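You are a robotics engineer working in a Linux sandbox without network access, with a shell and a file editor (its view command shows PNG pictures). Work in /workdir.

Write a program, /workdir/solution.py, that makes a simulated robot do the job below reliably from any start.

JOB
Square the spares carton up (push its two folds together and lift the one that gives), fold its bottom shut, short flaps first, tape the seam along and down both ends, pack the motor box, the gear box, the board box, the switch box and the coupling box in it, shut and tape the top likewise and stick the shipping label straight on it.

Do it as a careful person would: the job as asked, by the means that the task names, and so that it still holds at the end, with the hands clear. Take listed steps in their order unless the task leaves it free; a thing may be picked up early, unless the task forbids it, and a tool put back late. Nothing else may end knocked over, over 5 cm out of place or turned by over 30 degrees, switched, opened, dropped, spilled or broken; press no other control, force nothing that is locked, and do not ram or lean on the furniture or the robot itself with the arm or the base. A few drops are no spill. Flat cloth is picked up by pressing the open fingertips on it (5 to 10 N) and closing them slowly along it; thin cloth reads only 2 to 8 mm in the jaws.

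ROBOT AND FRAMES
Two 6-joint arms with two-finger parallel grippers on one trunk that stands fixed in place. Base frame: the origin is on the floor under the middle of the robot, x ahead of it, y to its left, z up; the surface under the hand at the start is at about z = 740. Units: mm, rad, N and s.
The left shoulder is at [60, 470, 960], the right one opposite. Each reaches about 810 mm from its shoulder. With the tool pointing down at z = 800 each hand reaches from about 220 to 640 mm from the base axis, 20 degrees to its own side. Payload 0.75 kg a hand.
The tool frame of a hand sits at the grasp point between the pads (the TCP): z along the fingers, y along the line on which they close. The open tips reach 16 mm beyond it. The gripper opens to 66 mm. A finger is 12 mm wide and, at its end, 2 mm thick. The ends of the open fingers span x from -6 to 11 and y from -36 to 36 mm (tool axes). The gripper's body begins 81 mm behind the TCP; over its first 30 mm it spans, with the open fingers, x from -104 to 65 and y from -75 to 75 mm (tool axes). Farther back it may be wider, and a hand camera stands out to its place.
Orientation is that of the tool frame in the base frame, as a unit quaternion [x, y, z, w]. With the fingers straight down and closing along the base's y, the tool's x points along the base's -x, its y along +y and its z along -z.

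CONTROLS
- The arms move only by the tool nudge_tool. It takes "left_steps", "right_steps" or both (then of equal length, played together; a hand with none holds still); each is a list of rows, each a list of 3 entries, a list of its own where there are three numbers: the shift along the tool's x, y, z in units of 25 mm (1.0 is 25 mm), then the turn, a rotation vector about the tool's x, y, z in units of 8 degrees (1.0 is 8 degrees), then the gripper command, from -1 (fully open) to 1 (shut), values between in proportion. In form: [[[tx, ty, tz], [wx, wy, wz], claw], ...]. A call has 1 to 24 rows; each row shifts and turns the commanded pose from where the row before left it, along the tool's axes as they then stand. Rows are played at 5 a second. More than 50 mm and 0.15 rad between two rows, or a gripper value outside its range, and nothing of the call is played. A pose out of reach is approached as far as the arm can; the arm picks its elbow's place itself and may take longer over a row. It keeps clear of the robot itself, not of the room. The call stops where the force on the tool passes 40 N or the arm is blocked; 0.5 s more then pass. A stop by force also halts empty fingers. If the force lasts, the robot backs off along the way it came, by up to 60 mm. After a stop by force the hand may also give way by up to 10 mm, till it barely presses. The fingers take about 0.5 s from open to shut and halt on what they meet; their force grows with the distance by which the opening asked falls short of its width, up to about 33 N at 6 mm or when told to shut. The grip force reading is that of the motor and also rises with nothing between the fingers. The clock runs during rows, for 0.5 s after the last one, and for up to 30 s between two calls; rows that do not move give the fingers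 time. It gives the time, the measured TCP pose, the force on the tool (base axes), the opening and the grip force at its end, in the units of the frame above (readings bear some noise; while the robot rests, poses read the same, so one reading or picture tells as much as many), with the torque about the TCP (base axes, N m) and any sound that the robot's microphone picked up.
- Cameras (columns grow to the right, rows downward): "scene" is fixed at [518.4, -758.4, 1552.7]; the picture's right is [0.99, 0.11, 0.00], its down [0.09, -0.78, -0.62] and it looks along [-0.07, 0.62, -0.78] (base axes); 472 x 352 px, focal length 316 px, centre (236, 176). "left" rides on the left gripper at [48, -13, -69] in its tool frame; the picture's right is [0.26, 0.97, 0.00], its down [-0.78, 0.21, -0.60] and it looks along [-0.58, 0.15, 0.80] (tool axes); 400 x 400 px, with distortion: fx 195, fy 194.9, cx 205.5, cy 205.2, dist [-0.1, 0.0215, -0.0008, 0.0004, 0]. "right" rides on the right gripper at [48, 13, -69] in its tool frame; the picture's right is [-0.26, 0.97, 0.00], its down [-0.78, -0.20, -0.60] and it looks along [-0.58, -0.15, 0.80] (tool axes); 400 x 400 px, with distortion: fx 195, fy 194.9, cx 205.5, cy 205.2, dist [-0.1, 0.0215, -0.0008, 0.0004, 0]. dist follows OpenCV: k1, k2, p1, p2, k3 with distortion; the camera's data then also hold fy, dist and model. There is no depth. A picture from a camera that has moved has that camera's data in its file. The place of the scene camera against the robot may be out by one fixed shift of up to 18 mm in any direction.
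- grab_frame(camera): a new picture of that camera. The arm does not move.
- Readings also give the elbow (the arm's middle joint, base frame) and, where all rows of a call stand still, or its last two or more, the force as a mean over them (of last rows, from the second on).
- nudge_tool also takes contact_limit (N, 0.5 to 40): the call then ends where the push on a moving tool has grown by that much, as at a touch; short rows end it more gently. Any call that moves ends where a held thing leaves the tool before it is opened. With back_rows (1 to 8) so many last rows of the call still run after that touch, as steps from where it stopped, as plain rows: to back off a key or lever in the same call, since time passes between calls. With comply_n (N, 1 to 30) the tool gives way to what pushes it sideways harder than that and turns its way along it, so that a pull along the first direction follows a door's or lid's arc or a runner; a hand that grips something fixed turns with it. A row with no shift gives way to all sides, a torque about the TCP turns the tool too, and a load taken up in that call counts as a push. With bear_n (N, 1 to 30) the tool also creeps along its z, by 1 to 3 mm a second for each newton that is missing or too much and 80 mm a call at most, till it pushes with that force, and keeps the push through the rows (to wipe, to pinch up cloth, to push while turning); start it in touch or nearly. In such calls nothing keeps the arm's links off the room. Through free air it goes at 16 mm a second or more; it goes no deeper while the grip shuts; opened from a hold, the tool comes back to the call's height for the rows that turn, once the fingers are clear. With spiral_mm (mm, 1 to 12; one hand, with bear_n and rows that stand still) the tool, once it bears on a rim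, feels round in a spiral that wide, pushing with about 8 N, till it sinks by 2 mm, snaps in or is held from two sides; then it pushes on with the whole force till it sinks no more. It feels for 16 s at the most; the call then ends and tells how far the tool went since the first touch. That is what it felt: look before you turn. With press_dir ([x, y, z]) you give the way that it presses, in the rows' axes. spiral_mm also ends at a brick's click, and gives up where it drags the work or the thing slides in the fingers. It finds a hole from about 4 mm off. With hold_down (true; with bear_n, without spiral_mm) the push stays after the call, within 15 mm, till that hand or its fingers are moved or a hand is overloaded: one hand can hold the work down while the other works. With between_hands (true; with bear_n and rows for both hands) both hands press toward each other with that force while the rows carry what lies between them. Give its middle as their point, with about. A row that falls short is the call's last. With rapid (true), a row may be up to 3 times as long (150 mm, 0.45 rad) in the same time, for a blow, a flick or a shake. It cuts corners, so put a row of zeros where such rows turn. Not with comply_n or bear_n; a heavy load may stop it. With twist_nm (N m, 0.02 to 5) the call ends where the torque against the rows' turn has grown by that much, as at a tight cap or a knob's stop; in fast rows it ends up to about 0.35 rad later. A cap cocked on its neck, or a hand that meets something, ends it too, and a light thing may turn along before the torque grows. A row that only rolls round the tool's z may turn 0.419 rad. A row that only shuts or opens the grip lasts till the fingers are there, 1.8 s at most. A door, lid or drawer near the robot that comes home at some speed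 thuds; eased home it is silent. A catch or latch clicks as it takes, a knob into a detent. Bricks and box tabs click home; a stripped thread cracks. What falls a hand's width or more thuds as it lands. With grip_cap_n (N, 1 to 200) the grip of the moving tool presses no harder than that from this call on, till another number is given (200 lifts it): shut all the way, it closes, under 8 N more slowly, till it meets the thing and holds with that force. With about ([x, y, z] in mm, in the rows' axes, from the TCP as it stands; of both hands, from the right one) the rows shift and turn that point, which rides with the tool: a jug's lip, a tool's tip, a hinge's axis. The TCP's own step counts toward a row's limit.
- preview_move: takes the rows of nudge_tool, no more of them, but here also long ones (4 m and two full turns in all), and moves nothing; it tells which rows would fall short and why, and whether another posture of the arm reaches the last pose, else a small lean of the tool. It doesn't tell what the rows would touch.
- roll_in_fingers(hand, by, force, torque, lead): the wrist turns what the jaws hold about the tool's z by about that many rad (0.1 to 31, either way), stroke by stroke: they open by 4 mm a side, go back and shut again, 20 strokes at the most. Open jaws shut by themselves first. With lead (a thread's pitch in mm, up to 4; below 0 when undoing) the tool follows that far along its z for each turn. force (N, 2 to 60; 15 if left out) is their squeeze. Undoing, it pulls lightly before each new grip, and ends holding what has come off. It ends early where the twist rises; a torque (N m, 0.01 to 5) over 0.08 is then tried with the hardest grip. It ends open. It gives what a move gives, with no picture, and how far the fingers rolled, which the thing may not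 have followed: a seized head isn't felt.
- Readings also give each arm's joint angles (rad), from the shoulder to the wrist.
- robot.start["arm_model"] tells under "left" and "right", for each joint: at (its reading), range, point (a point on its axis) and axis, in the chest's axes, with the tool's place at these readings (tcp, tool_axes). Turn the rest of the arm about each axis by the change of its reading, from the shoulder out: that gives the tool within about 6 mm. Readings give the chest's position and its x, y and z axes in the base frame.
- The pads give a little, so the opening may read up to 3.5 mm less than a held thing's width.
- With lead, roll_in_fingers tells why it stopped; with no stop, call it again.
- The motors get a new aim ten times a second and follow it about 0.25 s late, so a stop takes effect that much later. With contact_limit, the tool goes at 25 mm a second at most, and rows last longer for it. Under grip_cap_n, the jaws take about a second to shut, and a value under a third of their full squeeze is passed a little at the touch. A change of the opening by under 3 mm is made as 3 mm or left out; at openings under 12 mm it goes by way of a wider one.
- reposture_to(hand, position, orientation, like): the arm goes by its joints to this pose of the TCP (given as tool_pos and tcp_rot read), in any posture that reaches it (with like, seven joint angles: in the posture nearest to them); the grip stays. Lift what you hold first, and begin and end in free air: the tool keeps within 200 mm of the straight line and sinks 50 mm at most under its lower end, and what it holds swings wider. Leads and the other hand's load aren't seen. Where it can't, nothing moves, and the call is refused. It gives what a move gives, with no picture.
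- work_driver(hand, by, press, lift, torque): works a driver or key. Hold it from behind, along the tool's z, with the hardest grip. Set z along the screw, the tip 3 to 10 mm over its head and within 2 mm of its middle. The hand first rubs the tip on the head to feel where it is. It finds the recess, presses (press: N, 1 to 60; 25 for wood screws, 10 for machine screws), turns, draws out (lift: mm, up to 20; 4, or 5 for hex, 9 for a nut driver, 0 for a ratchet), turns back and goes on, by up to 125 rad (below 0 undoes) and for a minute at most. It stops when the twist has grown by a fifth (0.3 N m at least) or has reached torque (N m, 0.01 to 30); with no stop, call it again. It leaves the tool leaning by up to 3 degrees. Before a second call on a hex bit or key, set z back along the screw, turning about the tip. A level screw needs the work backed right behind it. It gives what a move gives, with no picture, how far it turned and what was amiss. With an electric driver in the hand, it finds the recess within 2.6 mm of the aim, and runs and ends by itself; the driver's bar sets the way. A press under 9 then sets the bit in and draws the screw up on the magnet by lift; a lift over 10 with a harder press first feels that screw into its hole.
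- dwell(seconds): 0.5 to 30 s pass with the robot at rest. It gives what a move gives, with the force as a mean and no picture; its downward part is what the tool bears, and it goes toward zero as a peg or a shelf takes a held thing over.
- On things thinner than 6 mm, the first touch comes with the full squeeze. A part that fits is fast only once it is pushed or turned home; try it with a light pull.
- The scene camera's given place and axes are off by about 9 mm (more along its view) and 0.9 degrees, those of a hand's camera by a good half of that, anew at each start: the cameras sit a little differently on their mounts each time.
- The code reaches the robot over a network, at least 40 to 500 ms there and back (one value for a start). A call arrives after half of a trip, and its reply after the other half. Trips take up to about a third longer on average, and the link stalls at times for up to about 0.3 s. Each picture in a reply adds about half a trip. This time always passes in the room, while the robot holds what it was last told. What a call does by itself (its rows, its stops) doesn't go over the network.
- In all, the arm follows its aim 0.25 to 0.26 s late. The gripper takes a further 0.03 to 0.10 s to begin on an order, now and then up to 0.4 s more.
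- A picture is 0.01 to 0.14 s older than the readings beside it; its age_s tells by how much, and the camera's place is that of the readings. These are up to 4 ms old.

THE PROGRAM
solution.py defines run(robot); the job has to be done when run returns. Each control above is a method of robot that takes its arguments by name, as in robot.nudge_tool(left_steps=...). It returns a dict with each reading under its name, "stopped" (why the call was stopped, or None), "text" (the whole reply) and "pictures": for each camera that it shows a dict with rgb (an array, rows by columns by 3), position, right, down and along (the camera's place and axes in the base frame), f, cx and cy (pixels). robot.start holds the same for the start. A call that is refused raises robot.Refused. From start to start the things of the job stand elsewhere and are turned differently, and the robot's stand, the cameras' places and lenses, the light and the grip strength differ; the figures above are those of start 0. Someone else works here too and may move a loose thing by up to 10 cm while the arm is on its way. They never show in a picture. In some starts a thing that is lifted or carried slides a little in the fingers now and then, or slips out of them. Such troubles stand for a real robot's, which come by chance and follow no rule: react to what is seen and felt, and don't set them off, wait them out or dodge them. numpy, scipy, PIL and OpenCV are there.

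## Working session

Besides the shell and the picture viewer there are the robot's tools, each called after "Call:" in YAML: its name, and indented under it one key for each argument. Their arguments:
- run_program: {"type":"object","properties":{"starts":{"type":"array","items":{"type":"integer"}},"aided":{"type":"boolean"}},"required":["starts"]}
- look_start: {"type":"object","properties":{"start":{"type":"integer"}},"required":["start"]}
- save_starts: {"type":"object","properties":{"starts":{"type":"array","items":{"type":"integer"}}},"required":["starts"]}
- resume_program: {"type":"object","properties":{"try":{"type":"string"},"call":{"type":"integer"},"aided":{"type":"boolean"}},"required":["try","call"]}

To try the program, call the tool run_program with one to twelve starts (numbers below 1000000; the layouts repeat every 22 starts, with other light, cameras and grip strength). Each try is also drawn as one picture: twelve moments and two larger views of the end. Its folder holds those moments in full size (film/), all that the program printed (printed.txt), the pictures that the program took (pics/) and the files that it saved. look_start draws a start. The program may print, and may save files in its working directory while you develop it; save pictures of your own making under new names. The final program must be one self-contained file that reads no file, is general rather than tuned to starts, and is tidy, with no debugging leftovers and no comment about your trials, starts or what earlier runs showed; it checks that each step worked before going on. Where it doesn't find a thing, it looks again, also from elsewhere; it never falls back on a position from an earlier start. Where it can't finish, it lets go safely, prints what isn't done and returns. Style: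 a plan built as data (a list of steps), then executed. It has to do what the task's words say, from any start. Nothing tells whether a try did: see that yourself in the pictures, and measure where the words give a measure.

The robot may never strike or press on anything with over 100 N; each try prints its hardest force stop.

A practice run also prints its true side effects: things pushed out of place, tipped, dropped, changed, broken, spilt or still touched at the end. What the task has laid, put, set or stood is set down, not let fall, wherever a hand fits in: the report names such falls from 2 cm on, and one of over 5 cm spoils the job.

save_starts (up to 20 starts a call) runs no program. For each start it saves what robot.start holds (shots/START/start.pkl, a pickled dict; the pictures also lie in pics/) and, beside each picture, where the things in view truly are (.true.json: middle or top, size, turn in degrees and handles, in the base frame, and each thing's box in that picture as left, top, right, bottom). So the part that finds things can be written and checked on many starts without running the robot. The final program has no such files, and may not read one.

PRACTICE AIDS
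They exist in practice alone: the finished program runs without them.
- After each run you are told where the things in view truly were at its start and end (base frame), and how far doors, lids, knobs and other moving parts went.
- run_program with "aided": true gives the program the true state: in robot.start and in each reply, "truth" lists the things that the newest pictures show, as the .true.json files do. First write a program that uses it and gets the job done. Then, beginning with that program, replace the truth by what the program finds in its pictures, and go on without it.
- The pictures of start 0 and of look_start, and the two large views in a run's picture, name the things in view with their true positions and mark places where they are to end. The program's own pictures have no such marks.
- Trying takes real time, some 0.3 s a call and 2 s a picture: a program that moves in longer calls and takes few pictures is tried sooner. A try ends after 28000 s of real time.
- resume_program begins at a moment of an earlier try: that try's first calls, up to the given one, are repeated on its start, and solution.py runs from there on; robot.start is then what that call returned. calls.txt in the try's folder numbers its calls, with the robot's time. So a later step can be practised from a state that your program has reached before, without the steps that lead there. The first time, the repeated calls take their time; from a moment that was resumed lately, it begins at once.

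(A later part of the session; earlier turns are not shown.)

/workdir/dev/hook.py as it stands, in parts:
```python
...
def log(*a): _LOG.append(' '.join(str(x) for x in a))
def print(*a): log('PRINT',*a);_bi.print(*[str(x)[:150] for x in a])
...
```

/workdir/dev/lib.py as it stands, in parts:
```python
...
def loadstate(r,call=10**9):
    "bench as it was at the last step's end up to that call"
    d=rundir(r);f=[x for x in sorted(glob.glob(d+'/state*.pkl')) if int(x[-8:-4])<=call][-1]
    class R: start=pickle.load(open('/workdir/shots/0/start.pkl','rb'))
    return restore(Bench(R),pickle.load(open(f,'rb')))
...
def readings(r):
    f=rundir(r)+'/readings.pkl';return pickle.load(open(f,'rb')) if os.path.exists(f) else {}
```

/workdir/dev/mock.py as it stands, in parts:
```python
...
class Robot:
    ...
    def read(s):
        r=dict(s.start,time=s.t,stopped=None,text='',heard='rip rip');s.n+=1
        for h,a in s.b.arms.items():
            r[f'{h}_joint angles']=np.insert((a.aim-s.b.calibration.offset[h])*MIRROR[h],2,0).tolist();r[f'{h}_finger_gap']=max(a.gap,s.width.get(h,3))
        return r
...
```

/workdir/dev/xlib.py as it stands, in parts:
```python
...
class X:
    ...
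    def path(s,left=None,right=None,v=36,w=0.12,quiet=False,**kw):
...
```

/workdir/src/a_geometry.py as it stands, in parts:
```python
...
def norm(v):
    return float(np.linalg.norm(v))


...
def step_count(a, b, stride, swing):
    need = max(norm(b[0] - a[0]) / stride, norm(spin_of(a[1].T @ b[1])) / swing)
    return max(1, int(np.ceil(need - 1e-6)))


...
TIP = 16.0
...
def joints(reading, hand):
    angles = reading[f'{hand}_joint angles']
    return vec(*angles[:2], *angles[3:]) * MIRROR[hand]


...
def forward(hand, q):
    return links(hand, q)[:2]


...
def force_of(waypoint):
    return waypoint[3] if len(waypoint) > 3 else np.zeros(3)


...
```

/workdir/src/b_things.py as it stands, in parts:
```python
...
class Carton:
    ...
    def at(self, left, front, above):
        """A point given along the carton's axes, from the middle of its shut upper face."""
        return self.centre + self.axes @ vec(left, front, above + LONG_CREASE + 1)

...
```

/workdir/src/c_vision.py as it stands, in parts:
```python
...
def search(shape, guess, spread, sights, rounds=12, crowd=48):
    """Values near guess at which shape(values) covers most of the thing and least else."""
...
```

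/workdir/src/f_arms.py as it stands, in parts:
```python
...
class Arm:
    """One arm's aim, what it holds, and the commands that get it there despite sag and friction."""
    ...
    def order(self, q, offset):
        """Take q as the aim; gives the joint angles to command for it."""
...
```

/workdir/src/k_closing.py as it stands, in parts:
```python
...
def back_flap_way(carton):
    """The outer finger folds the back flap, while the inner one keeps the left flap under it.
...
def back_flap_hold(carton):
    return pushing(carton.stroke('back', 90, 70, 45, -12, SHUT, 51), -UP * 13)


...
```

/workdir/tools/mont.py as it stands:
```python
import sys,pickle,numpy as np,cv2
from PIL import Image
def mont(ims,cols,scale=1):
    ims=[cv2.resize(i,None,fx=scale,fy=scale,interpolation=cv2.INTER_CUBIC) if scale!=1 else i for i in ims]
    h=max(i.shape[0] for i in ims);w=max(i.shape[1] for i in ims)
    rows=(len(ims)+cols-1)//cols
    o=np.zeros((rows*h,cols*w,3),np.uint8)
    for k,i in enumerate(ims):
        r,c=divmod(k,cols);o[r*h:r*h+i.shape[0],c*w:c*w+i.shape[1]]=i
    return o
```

View /workdir/v/a.png

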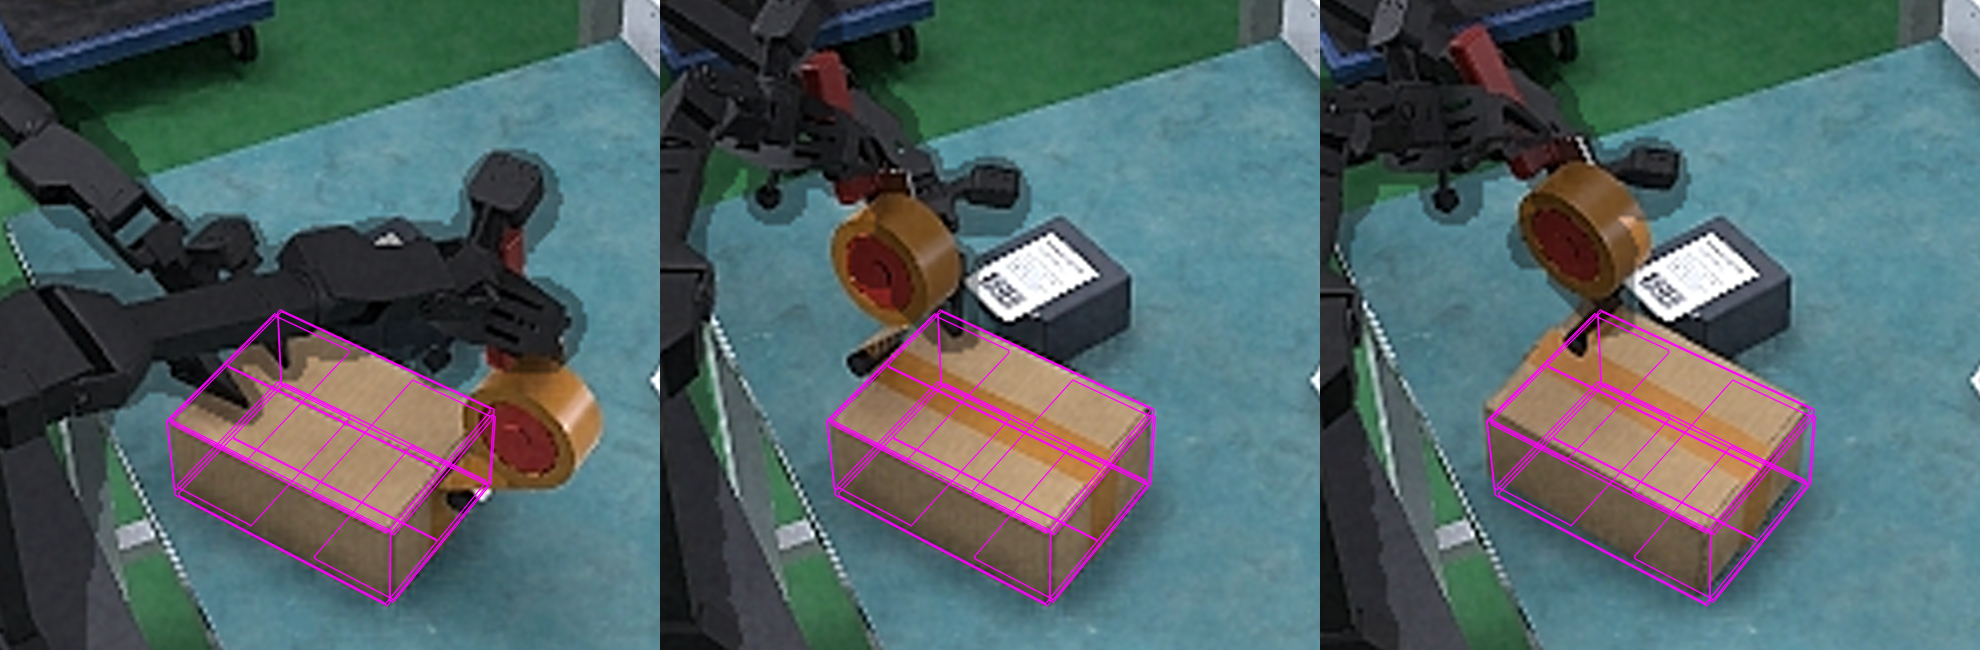

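```bash
cd /workdir; for d in runs/11[04]_* runs/10[89]_*; do echo -n "$(basename $d): "; grep -h "tape_seam:\|cut_tape:" $d/log.txt | grep "| l lag" | sed -E 's/.*\| l lag\(([^)]*)\).*rd([0-9]+)/(\1)\2/' | tr '\n' ' '; echo; done
```

```text
110_start42: (-5,-2,-2)5 (1,0,2)4 (-1,0,2)16 (-2,1,0)5 (-3,-3,-2)5 (1,0,1)12 (0,1,3)17 (1,1,-1)6 
110_start43: (0,-1,-2)6 (0,-1,-1)12 (0,-1,-2)14 (0,0,-3)7 (-3,-2,0)6 (0,-1,0)4 (-2,0,-1)21 (0,0,-1)6 
110_start45: 
110_start47: (-1,2,-1)6 (1,2,4)5 (0,3,-1)14 
110_start48: (0,-2,-1)5 (0,-2,1)10 (-2,-3,1)17 (2,-3,0)7 (-2,-1,-3)6 (0,0,1)4 (-1,1,3)24 (0,0,-1)6 
110_start49: 
110_start50: (-3,-2,-3)6 (0,-1,1)18 (-2,-2,-1)14 (2,-1,-1)6 
110_start51: (-2,2,0)6 (1,1,1)13 (1,1,-1)15 (1,2,0)6 (-6,-2,0)7 (-1,0,0)4 (-2,-1,1)22 (0,-1,0)6 
110_start52: (-8,-5,-10)6 (-4,-3,-9)16 (-4,-4,0)16 (-4,-2,-11)7 (-2,-2,-2)7 (0,0,2)4 (-1,0,2)19 (0,0,0)6 
110_start53: (-4,1,2)6 (1,2,2)15 (1,3,1)15 (2,1,1)6 
110_start54: (-2,1,-1)5 (-1,0,0)16 (0,1,0)14 (2,3,-1)6 
110_start55: 
114_start56: (-1,0,-1)6 (3,0,-2)3 (2,0,-1)14 (2,0,-2)5 (-10,-4,-10)7 (-5,-1,-10)4 (-4,-1,0)21 (-5,3,-22)12 
114_start57: (-3,-1,-2)4 (-1,0,-1)16 (-2,-1,0)15 (1,2,-2)6 (-2,-1,0)5 (1,1,1)3 (-1,1,1)18 (0,1,0)7 
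114_start58: (-11,-5,-10)6 (-5,-4,-12)18 (-4,-5,2)18 (-5,-3,-13)7 
114_start59: (-9,-2,-10)5 (-4,-1,-10)14 (-4,-3,-1)17 (-5,-3,-12)6 (-4,-1,2)8 (3,2,-2)5 (3,3,0)20 (3,3,-2)5 (-4,-3,0)5 
114_start60: 
114_start61: 
114_start62: (-2,-2,0)5 (1,0,-2)16 (1,-1,0)16 (2,0,0)6 (-3,0,0)5 (1,0,2)6 (0,1,1)17 (1,0,0)6 
114_start63: (-4,-1,0)6 (0,2,0)18 (-1,2,-1)15 (-1,1,-2)6 (-1,0,-1)7 (1,1,1)3 (0,1,0)17 (1,0,0)6 
114_start64: 
114_start65: (-4,-2,0)5 (0,-1,1)17 (-2,-1,-3)13 (-1,-1,-1)6 (-3,0,1)6 (1,2,1)4 (0,3,-1)19 (3,2,2)5 
114_start66: (-8,-1,-9)5 (-2,0,-10)4 (-4,-1,-1)17 (-2,0,-10)5 (-4,1,0)7 (2,3,1)3 (1,3,0)20 (2,3,-1)6 
114_start67: (-4,-1,0)6 (0,1,-1)17 (1,0,2)13 (0,0,0)6 (-2,-1,-3)6 (2,-1,2)3 (2,0,3)17 (0,0,-2)6 
108_start22: 
108_start25: 
108_start27: (-7,-4,16)6 (-3,-3,13)15 (-6,-2,-1)11 (-4,-3,14)6 (-3,1,0)6 (-2,1,2)4 (-3,2,1)15 (-2,0,2)8 (-6,-2,1)7 
108_start28: 
108_start29: (-2,0,-4)5 (-1,-1,-2)16 (-2,-1,-1)15 (-1,-1,0)6 (0,-1,-1)7 (1,-1,1)3 (0,0,1)19 (2,1,-1)7 
108_start31: (-4,0,-2)5 (1,1,6)6 (0,1,1)15 (1,2,0)6 
108_start33: (-7,-3,15)5 (1,0,14)16 (-1,0,2)10 (-2,0,13)6 
108_start35: (-5,-2,15)6 (-1,-1,13)16 (-3,0,1)11 (-2,0,12)6 (-2,0,1)6 (1,2,-2)4 (1,3,2)21 (3,2,-1)5 
108_start36: (-3,-2,-1)6 (1,1,4)7 (1,1,2)15 (0,1,0)6 (-4,-5,1)11 (1,1,1)4 (1,1,4)17 (0,-1,0)5 
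108_start37: (-3,-1,-1)6 (0,0,-2)17 (0,-1,0)14 (1,1,-1)5 (-1,0,0)6 (2,1,0)3 (0,1,1)20 (-1,1,1)6 
108_start39: (0,0,-2)7 (2,-1,-2)16 (0,0,1)19 (2,1,-2)6 (-2,0,0)5 (1,1,0)3 (0,0,2)16 (0,1,-1)6 
108_start46: (-3,-1,-2)5 (1,1,-1)15 (-1,1,1)15 (0,1,-2)5 (-3,-1,0)6 (1,1,1)4 (-2,1,2)19 (-2,1,1)6 
109_start25: (1,0,-1)5 (3,2,0)14 (2,0,1)16 (3,1,-1)6 (-3,0,-3)5 (1,0,-1)4 (0,0,3)22 (2,-1,-1)6 
109_start26: (0,-1,-2)5 (2,0,2)13 (0,0,1)14 (1,0,-1)5 (-3,-2,1)6 (1,0,2)4 (-2,0,3)22 (0,0,0)6 
109_start28: (-2,-1,-10)6 (-2,1,-11)16 (-3,-2,-3)17 (-2,1,-8)6 (0,0,0)6 (3,1,0)4 (2,2,-2)14 (3,2,-1)7 
109_start30: 
109_start31: 
109_start32: (-6,1,-2)6 (-2,2,1)3 (-3,1,0)16 (-2,3,-2)6 
109_start33: (-3,-1,0)6 (0,-1,-1)18 (-1,0,1)17 (-2,-1,-1)6 
109_start34: 
109_start38: 
109_start40: (-4,1,-3)5 (-1,1,1)15 (0,2,0)15 (-1,2,-1)6 (-2,-1,-2)5 (1,0,1)4 (1,1,3)21 (0,0,-2)6 
109_start41: (-2,0,-1)5 (1,1,1)8 (0,2,1)18 (1,2,1)5 (-1,-1,0)6 (1,0,0)2 (-1,0,2)22 (1,0,0)5 
109_start44: (-2,2,-2)6 (2,1,2)12 (0,2,0)15 (1,1,-1)6 (-5,-2,0)7 (-5,-3,0)6 (-4,-1,-1)6 
```

```bash
cd /workdir; grep -h "STOP" runs/1{08,09,10,14}_*/log.txt | grep "left the tool" | sed -E "s/^#[0-9]+ STOP //; s/:[0-9]+'/'/g" | cut -c1-90 | sort | uniq -c; cat > /tmp/t3.py <<'E'
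exec(open('/workdir/dev/lib.py').read())
for run,n in (('114_start56',552),('114_start58',242),('114_start58',564),('114_start64',276)):
    b=loadstate(run,n);c=b.carton
    R=readings(run)
    if n==552: print(R[n].get('text'));
    way=back_flap_way(c)+[back_flap_hold(c)]
    pts=[b.arms['left'].waypoint]+way
    cnt=[max(step_count(a,bb,7,0.06),int(2.4*norm(force_of(bb)-force_of(a))/7)) for a,bb in zip(pts,pts[1:])]
    print(run,n,np.cumsum(cnt),[round(p[2]) for p in way])
    for k in range(n-3,n+5):
        if k in R and 'left_joint angles' in R[k]:
            p,a=forward('left',joints(R[k],'left')+b.calibration.offset['left'])
            print(' ',k,R[k]['time'],c.axes.T@(p+a[:,2]*TIP-c.at(0,0,0)),R[k]['left_finger_gap'],R[k]['left_grasp_force'],np.array(R[k]['left_contact_force']))
E
python /tmp/t3.py
```

```text
     16 ['fold_back_flap'] stopped in row 24 (left hand): the held thing left the tool; the comman
      1 ['take_box', 'carry_box', 'pack_box'] stopped in row 5 (right hand): the held thing left t
      2 ['take_box', 'carry_box', 'park_boxes'] stopped in row 5 (right hand): the held thing left
      1 ['take_gun'] stopped in row 7 (right hand): the held thing left the tool; the commanded po
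      1 ['travel', 'enter', 'bring_box'] stopped in row 24 (right hand): the held thing left the t
      1 ['travel', 'enter', 'lay_gun_down'] stopped in row 13 (right hand): the held thing left th
      1 ['travel', 'enter', 'lay_gun_down'] stopped in row 15 (right hand): the held thing left th
      1 ['travel', 'enter', 'lay_gun_down'] stopped in row 7 (right hand): the held thing left the
time: 1011.8
left_tool_pos: [406.7, -137.8, 868.6]
left_tcp_rot: [0.576, 0.636, 0.139, 0.495]
left_contact_force: [0.2, 3.0, 2.2]
left_torque: [-0.03, -0.07, -0.01]
left_finger_gap: 28.1
left_grasp_force: 2.3
left_joint angles: [1.229, 0.991, 0.0, 0.963, -1.257, 0.698, 0.583]
left_elbow: [155.1, 203.0, 1075.0]
right_tool_pos: [443.8, -323.2, 848.8]
right_tcp_rot: [-0.221, 0.892, 0.376, -0.12]
right_contact_force: [4.0, 3.9, 7.0]
right_torque: [0.32, 0.14, 0.02]
right_finger_gap: 0.0
right_grasp_force: 23.7
right_joint angles: [0.051, 0.621, 0.0, 1.607, 0.698, 1.428, -0.728]
right_elbow: [283.0, -458.9, 1169.1]
right joints allow a turn about the tool's z of: [3.665, -2.269]
chest position: [-0.2, 0.2, 959.9]
chest axes: [[1.0, 0.0, 0.0002], [0.0, 1.0, -0.0003], [-0.0002, 0.0003, 1.0]]
114_start56 552 [ 2  4  6 14 20 22 23 27 32 37 40 46 52 56 58] [66, 66, 66, 62, 52, 39, 29, 30, 50, 62, 54, 12, 12, 12, 0]
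  549 1004.0 [ 65.2 -72.2  27.2] 65.5 0.1 [-6.3 11.6  6.3]
  551 1010.7 [ 74.4 -45.   15.3] 28.1 2.1 [-0.1  4.   2.5]
  552 1011.8 [ 74.2 -45.1  15.6] 28.1 2.3 [0.2 3.  2.2]
  553 1017.3 [ 53.3 -15.9   6.6] 12.0 0.1 [  6.8 -15.1   6.9]
  555 1020.5 [ 66.5 -30.6   5.9] 0.0 25.5 [ 1.5 -3.5 18.7]
114_start58 242 [ 2  4  6 14 20 22 23 27 32 37 40 46 52 56 58] [66, 66, 66, 62, 52, 39, 29, 30, 50, 62, 54, 12, 12, 12, 0]
  239 493.3 [ 67.5 -70.1  25.2] 65.5 0.1 [-2.   6.8  4.1]
  241 499.9 [ 74.8 -52.4  14.1] 29.3 1.5 [-3.8 12.9  1.9]
  242 501.2 [ 74.5 -54.4  14.1] 29.3 1.7 [-2.5 13.6  1.4]
  243 506.9 [56.7 -9.   6.1] 10.4 0.1 [  6.  -16.3  10.5]
  245 510.6 [ 66.  -30.5   6.3] 0.0 17.4 [ 4.1 -8.3 19.8]
114_start58 564 [ 2  4  6 14 20 22 23 27 32 37 40 46 52 56 58] [66, 66, 66, 62, 52, 39, 29, 30, 50, 62, 54, 12, 12, 12, 0]
  561 1113.9 [ 67.9 -74.6  23.3] 65.5 0.0 [-8.5 14.4  5.5]
  563 1120.3 [ 74.9 -43.1  14.6] 28.6 2.5 [-1.6  5.9  2.9]
  564 1121.6 [ 74.4 -43.   16.6] 28.6 2.8 [-2.   5.7  3.7]
  565 1127.3 [ 53.1 -29.7   8.8] 11.9 0.1 [  6.1 -12.9  10.6]
  567 1131.0 [ 66.8 -32.6   7.8] 0.0 17.4 [ 1.9 -4.  17.8]
114_start64 276 [ 2  4  6 14 20 22 23 27 32 37 40 46 52 56 58] [66, 66, 66, 62, 52, 39, 29, 30, 50, 62, 54, 12, 12, 12, 0]
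  273 624.5 [ 69.7 -74.6  26.7] 66.0 0.0 [-1.2  7.8  4.2]
  275 631.8 [ 77.7 -52.   10.2] 27.5 2.9 [-1.   3.1  3.5]
  276 633.3 [ 77.6 -53.4  11.5] 27.5 2.3 [-2.4  5.5  3.2]
  277 639.2 [ 53.8 -17.7   6.3] 10.9 0.0 [  6.1 -17.2  10.8]
  279 643.2 [ 65.7 -32.6   4.5] 0.0 25.0 [  6.1 -11.9  20.1]
```

```bash
cd /workdir; sed -n 30,62p dev/hook.py | cut -c1-260; cat > /tmp/t4.py <<'E'
exec(open('/workdir/dev/lib.py').read())
import re as _re
for d in sorted(glob.glob('/workdir/runs/1[01]*')):
    if not os.path.exists(d+'/log.txt') or int(os.path.basename(d)[:3])<109: continue
    L=open(d+'/log.txt').read().split('\n')
    for i,l in enumerate(L):
        if 'STOP' in l and 'fold_back_flap' in l and 'left the tool' in l:
            n=int(l[1:].split()[0])
            nxt=[x for x in L[i:i+110] if 'tape_seam' in x and '| l lag' in x][:2]
            b=loadstate(os.path.basename(d),n);c=b.carton;R=readings(os.path.basename(d))
            off=b.calibration.offset['left']
            way=back_flap_way(c);F=way[6][3]*0.75+way[7][3]*0.25
            q=joints(R[n-1],'left')+off
            a=Arm('left',q);p0=forward('left',a.order(q,off));a.force=F;p1=forward('left',a.order(q,off))
            tip=lambda p:p[0]+p[1][:,2]*TIP
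            aim=tip(way[6])*0.75+tip(way[7])*0.25
            print(os.path.basename(d),n,'F',F,'F/K',tip(p1)-tip(p0),'lag at stop',tip(forward('left',q))-aim,[_re.search(r'lag\([^)]*\)',x)[0] for x in nxt])
E
python /tmp/t4.py
```

```text
            _RD[_N[0]]={**{a:b for a,b in x.items() if a not in('pictures','arm_model')},'pictures':{c:{**p,'rgb':cv2.imencode('.png',p['rgb'])[1]} for c,p in (x.get('pictures') or {}).items()}}
            for l in x['text'].split('\n'):
                if 'heard' in l: log('   >>',l[:150],'t',x['time'])
            return x
        return inner
def _i(v): return '('+','.join(f'{x:.0f}'.replace('-0','0') for x in v)+')'
def _est(s,h):
    a=s.arms[h];p,ax=a.pose;J=np.column_stack([joint_torques(h,a.aim,[(p+ax@a.contact,e,6)]) for e in np.eye(3)]);W=1/vec(.3,.8,1.5,.2,.2,.1)
    return a.force+np.linalg.lstsq(J*W[:,None],STIFFNESS*(a.aim-a.bias-s.posture(h))*W,rcond=None)[0]
_order0=Arm.order
def _order(s,q,o): c=_order0(s,q,o);_CMD[s.hand].append(c.copy());return c
Arm.order=_order
_call0=Rig.call
def _call(s,control,hands,**k):
    w=_where();rec={h:dict(n=_N[0]+1,hand=h,control=control,where=w[:3],cmds=_CMD[h][:],before=joints(s.reading,h),offset=s.calibration.offset[h],**copy.deepcopy({a:b for a,b in s.arms[h].__dict__.items() if a not in('held','hand')})) for h in hands}
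    for h in hands: _CMD[h].clear()
    try: _call0(s,control,hands,**k)
    except Failed as e:
        log(f'#{_N[0]} STOP {w[:3]} {str(e)[:80]}',*[vec(*s.reading[h+'_contact_force']) for h in hands]);raise
    for h in hands: _MOVES.append(dict(rec[h],after=joints(s.reading,h),felt=s.reading[h+'_contact_force']))
    if not w[0].startswith(('travel','reposture')):
        log(f"#{_N[0]} t{s.reading['time']:.0f} {' '.join(w[:2] if w[0][:4] in('grip','sett','pinc') else w[:1])}",*[f"| {h[0]} lag{_i(s.lag(h))} r{np.degrees(norm(spin_of(s.pose(h)[1].T@s.arms[h].pose[1]))):.0f} g{s.gap(h):.1f} F{_i(s.arms[h].force)} est{_i(_
        if any(x.split(':')[0] in SNAP for x in w): snap(s)
Rig.call=_call
SPLIT={};CAM={}
_tog0=Rig.together
def _tog(s,paths,*a,**k):
    n=next((SPLIT[x.split(':')[0]] for x in _where() if x.split(':')[0] in SPLIT),0);L=len(next(iter(paths.values())))
    if not n: return _tog0(s,paths,*a,**k)
    for i in range(0,L,n):
        _tog0(s,{h:list(w)[i:i+n] for h,w in paths.items()},*a,**k);snap(s)
        for h in paths:
            if h in CAM: s.robot.grab_frame(camera=CAM[h])
109_start32 565 F [ -6.9  -3.7 -10.1] F/K [-54.  -22.9 -42.5] lag at stop [9.6 0.7 9.5] []
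109_start38 382 F [ -6.5  -4.4 -10.1] F/K [-49.1 -28.1 -43.3] lag at stop [9.8 5.9 3.1] []
110_start45 284 F [ -6.4  -4.6 -10.1] F/K [-48.5 -26.6 -41. ] lag at stop [16.5  9.2  5.5] []
110_start52 297 F [ -6.5  -4.5 -10.1] F/K [-48.2 -25.8 -41.2] lag at stop [11.3  6.3  4. ] ['lag(-8,-5,-10)', 'lag(-4,-3,-9)']
110_start53 569 F [ -7.2  -3.2 -10.1] F/K [-53.8 -22.3 -43.4] lag at stop [ 8.  -1.   9.3] []
114_start56 552 F [ -7.   -3.5 -10.1] F/K [-53.9 -21.7 -42.3] lag at stop [9.1 0.6 8.6] ['lag(-10,-4,-10)', 'lag(-5,-1,-10)']
114_start58 242 F [ -6.3  -4.7 -10.1] F/K [-49.4 -26.2 -42.1] lag at stop [14.2  7.3  7.4] ['lag(-11,-5,-10)', 'lag(-5,-4,-12)']
114_start58 564 F [ -7.   -3.5 -10.1] F/K [-54.8 -21.  -42.6] lag at stop [7.1 0.2 7.8] []
114_start59 275 F [ -6.5  -4.4 -10.1] F/K [-49.8 -26.  -41.5] lag at stop [15.2  7.3  5. ] ['lag(-9,-2,-10)', 'lag(-4,-1,-10)']
114_start64 276 F [ -6.4  -4.6 -10.1] F/K [-46.7 -26.5 -40.5] lag at stop [12.2  9.1  3.4] []
114_start66 279 F [ -6.4  -4.6 -10.1] F/K [-48.  -26.7 -40.6] lag at stop [10.4  4.9  4.2] ['lag(-8,-1,-9)', 'lag(-2,0,-10)']
```

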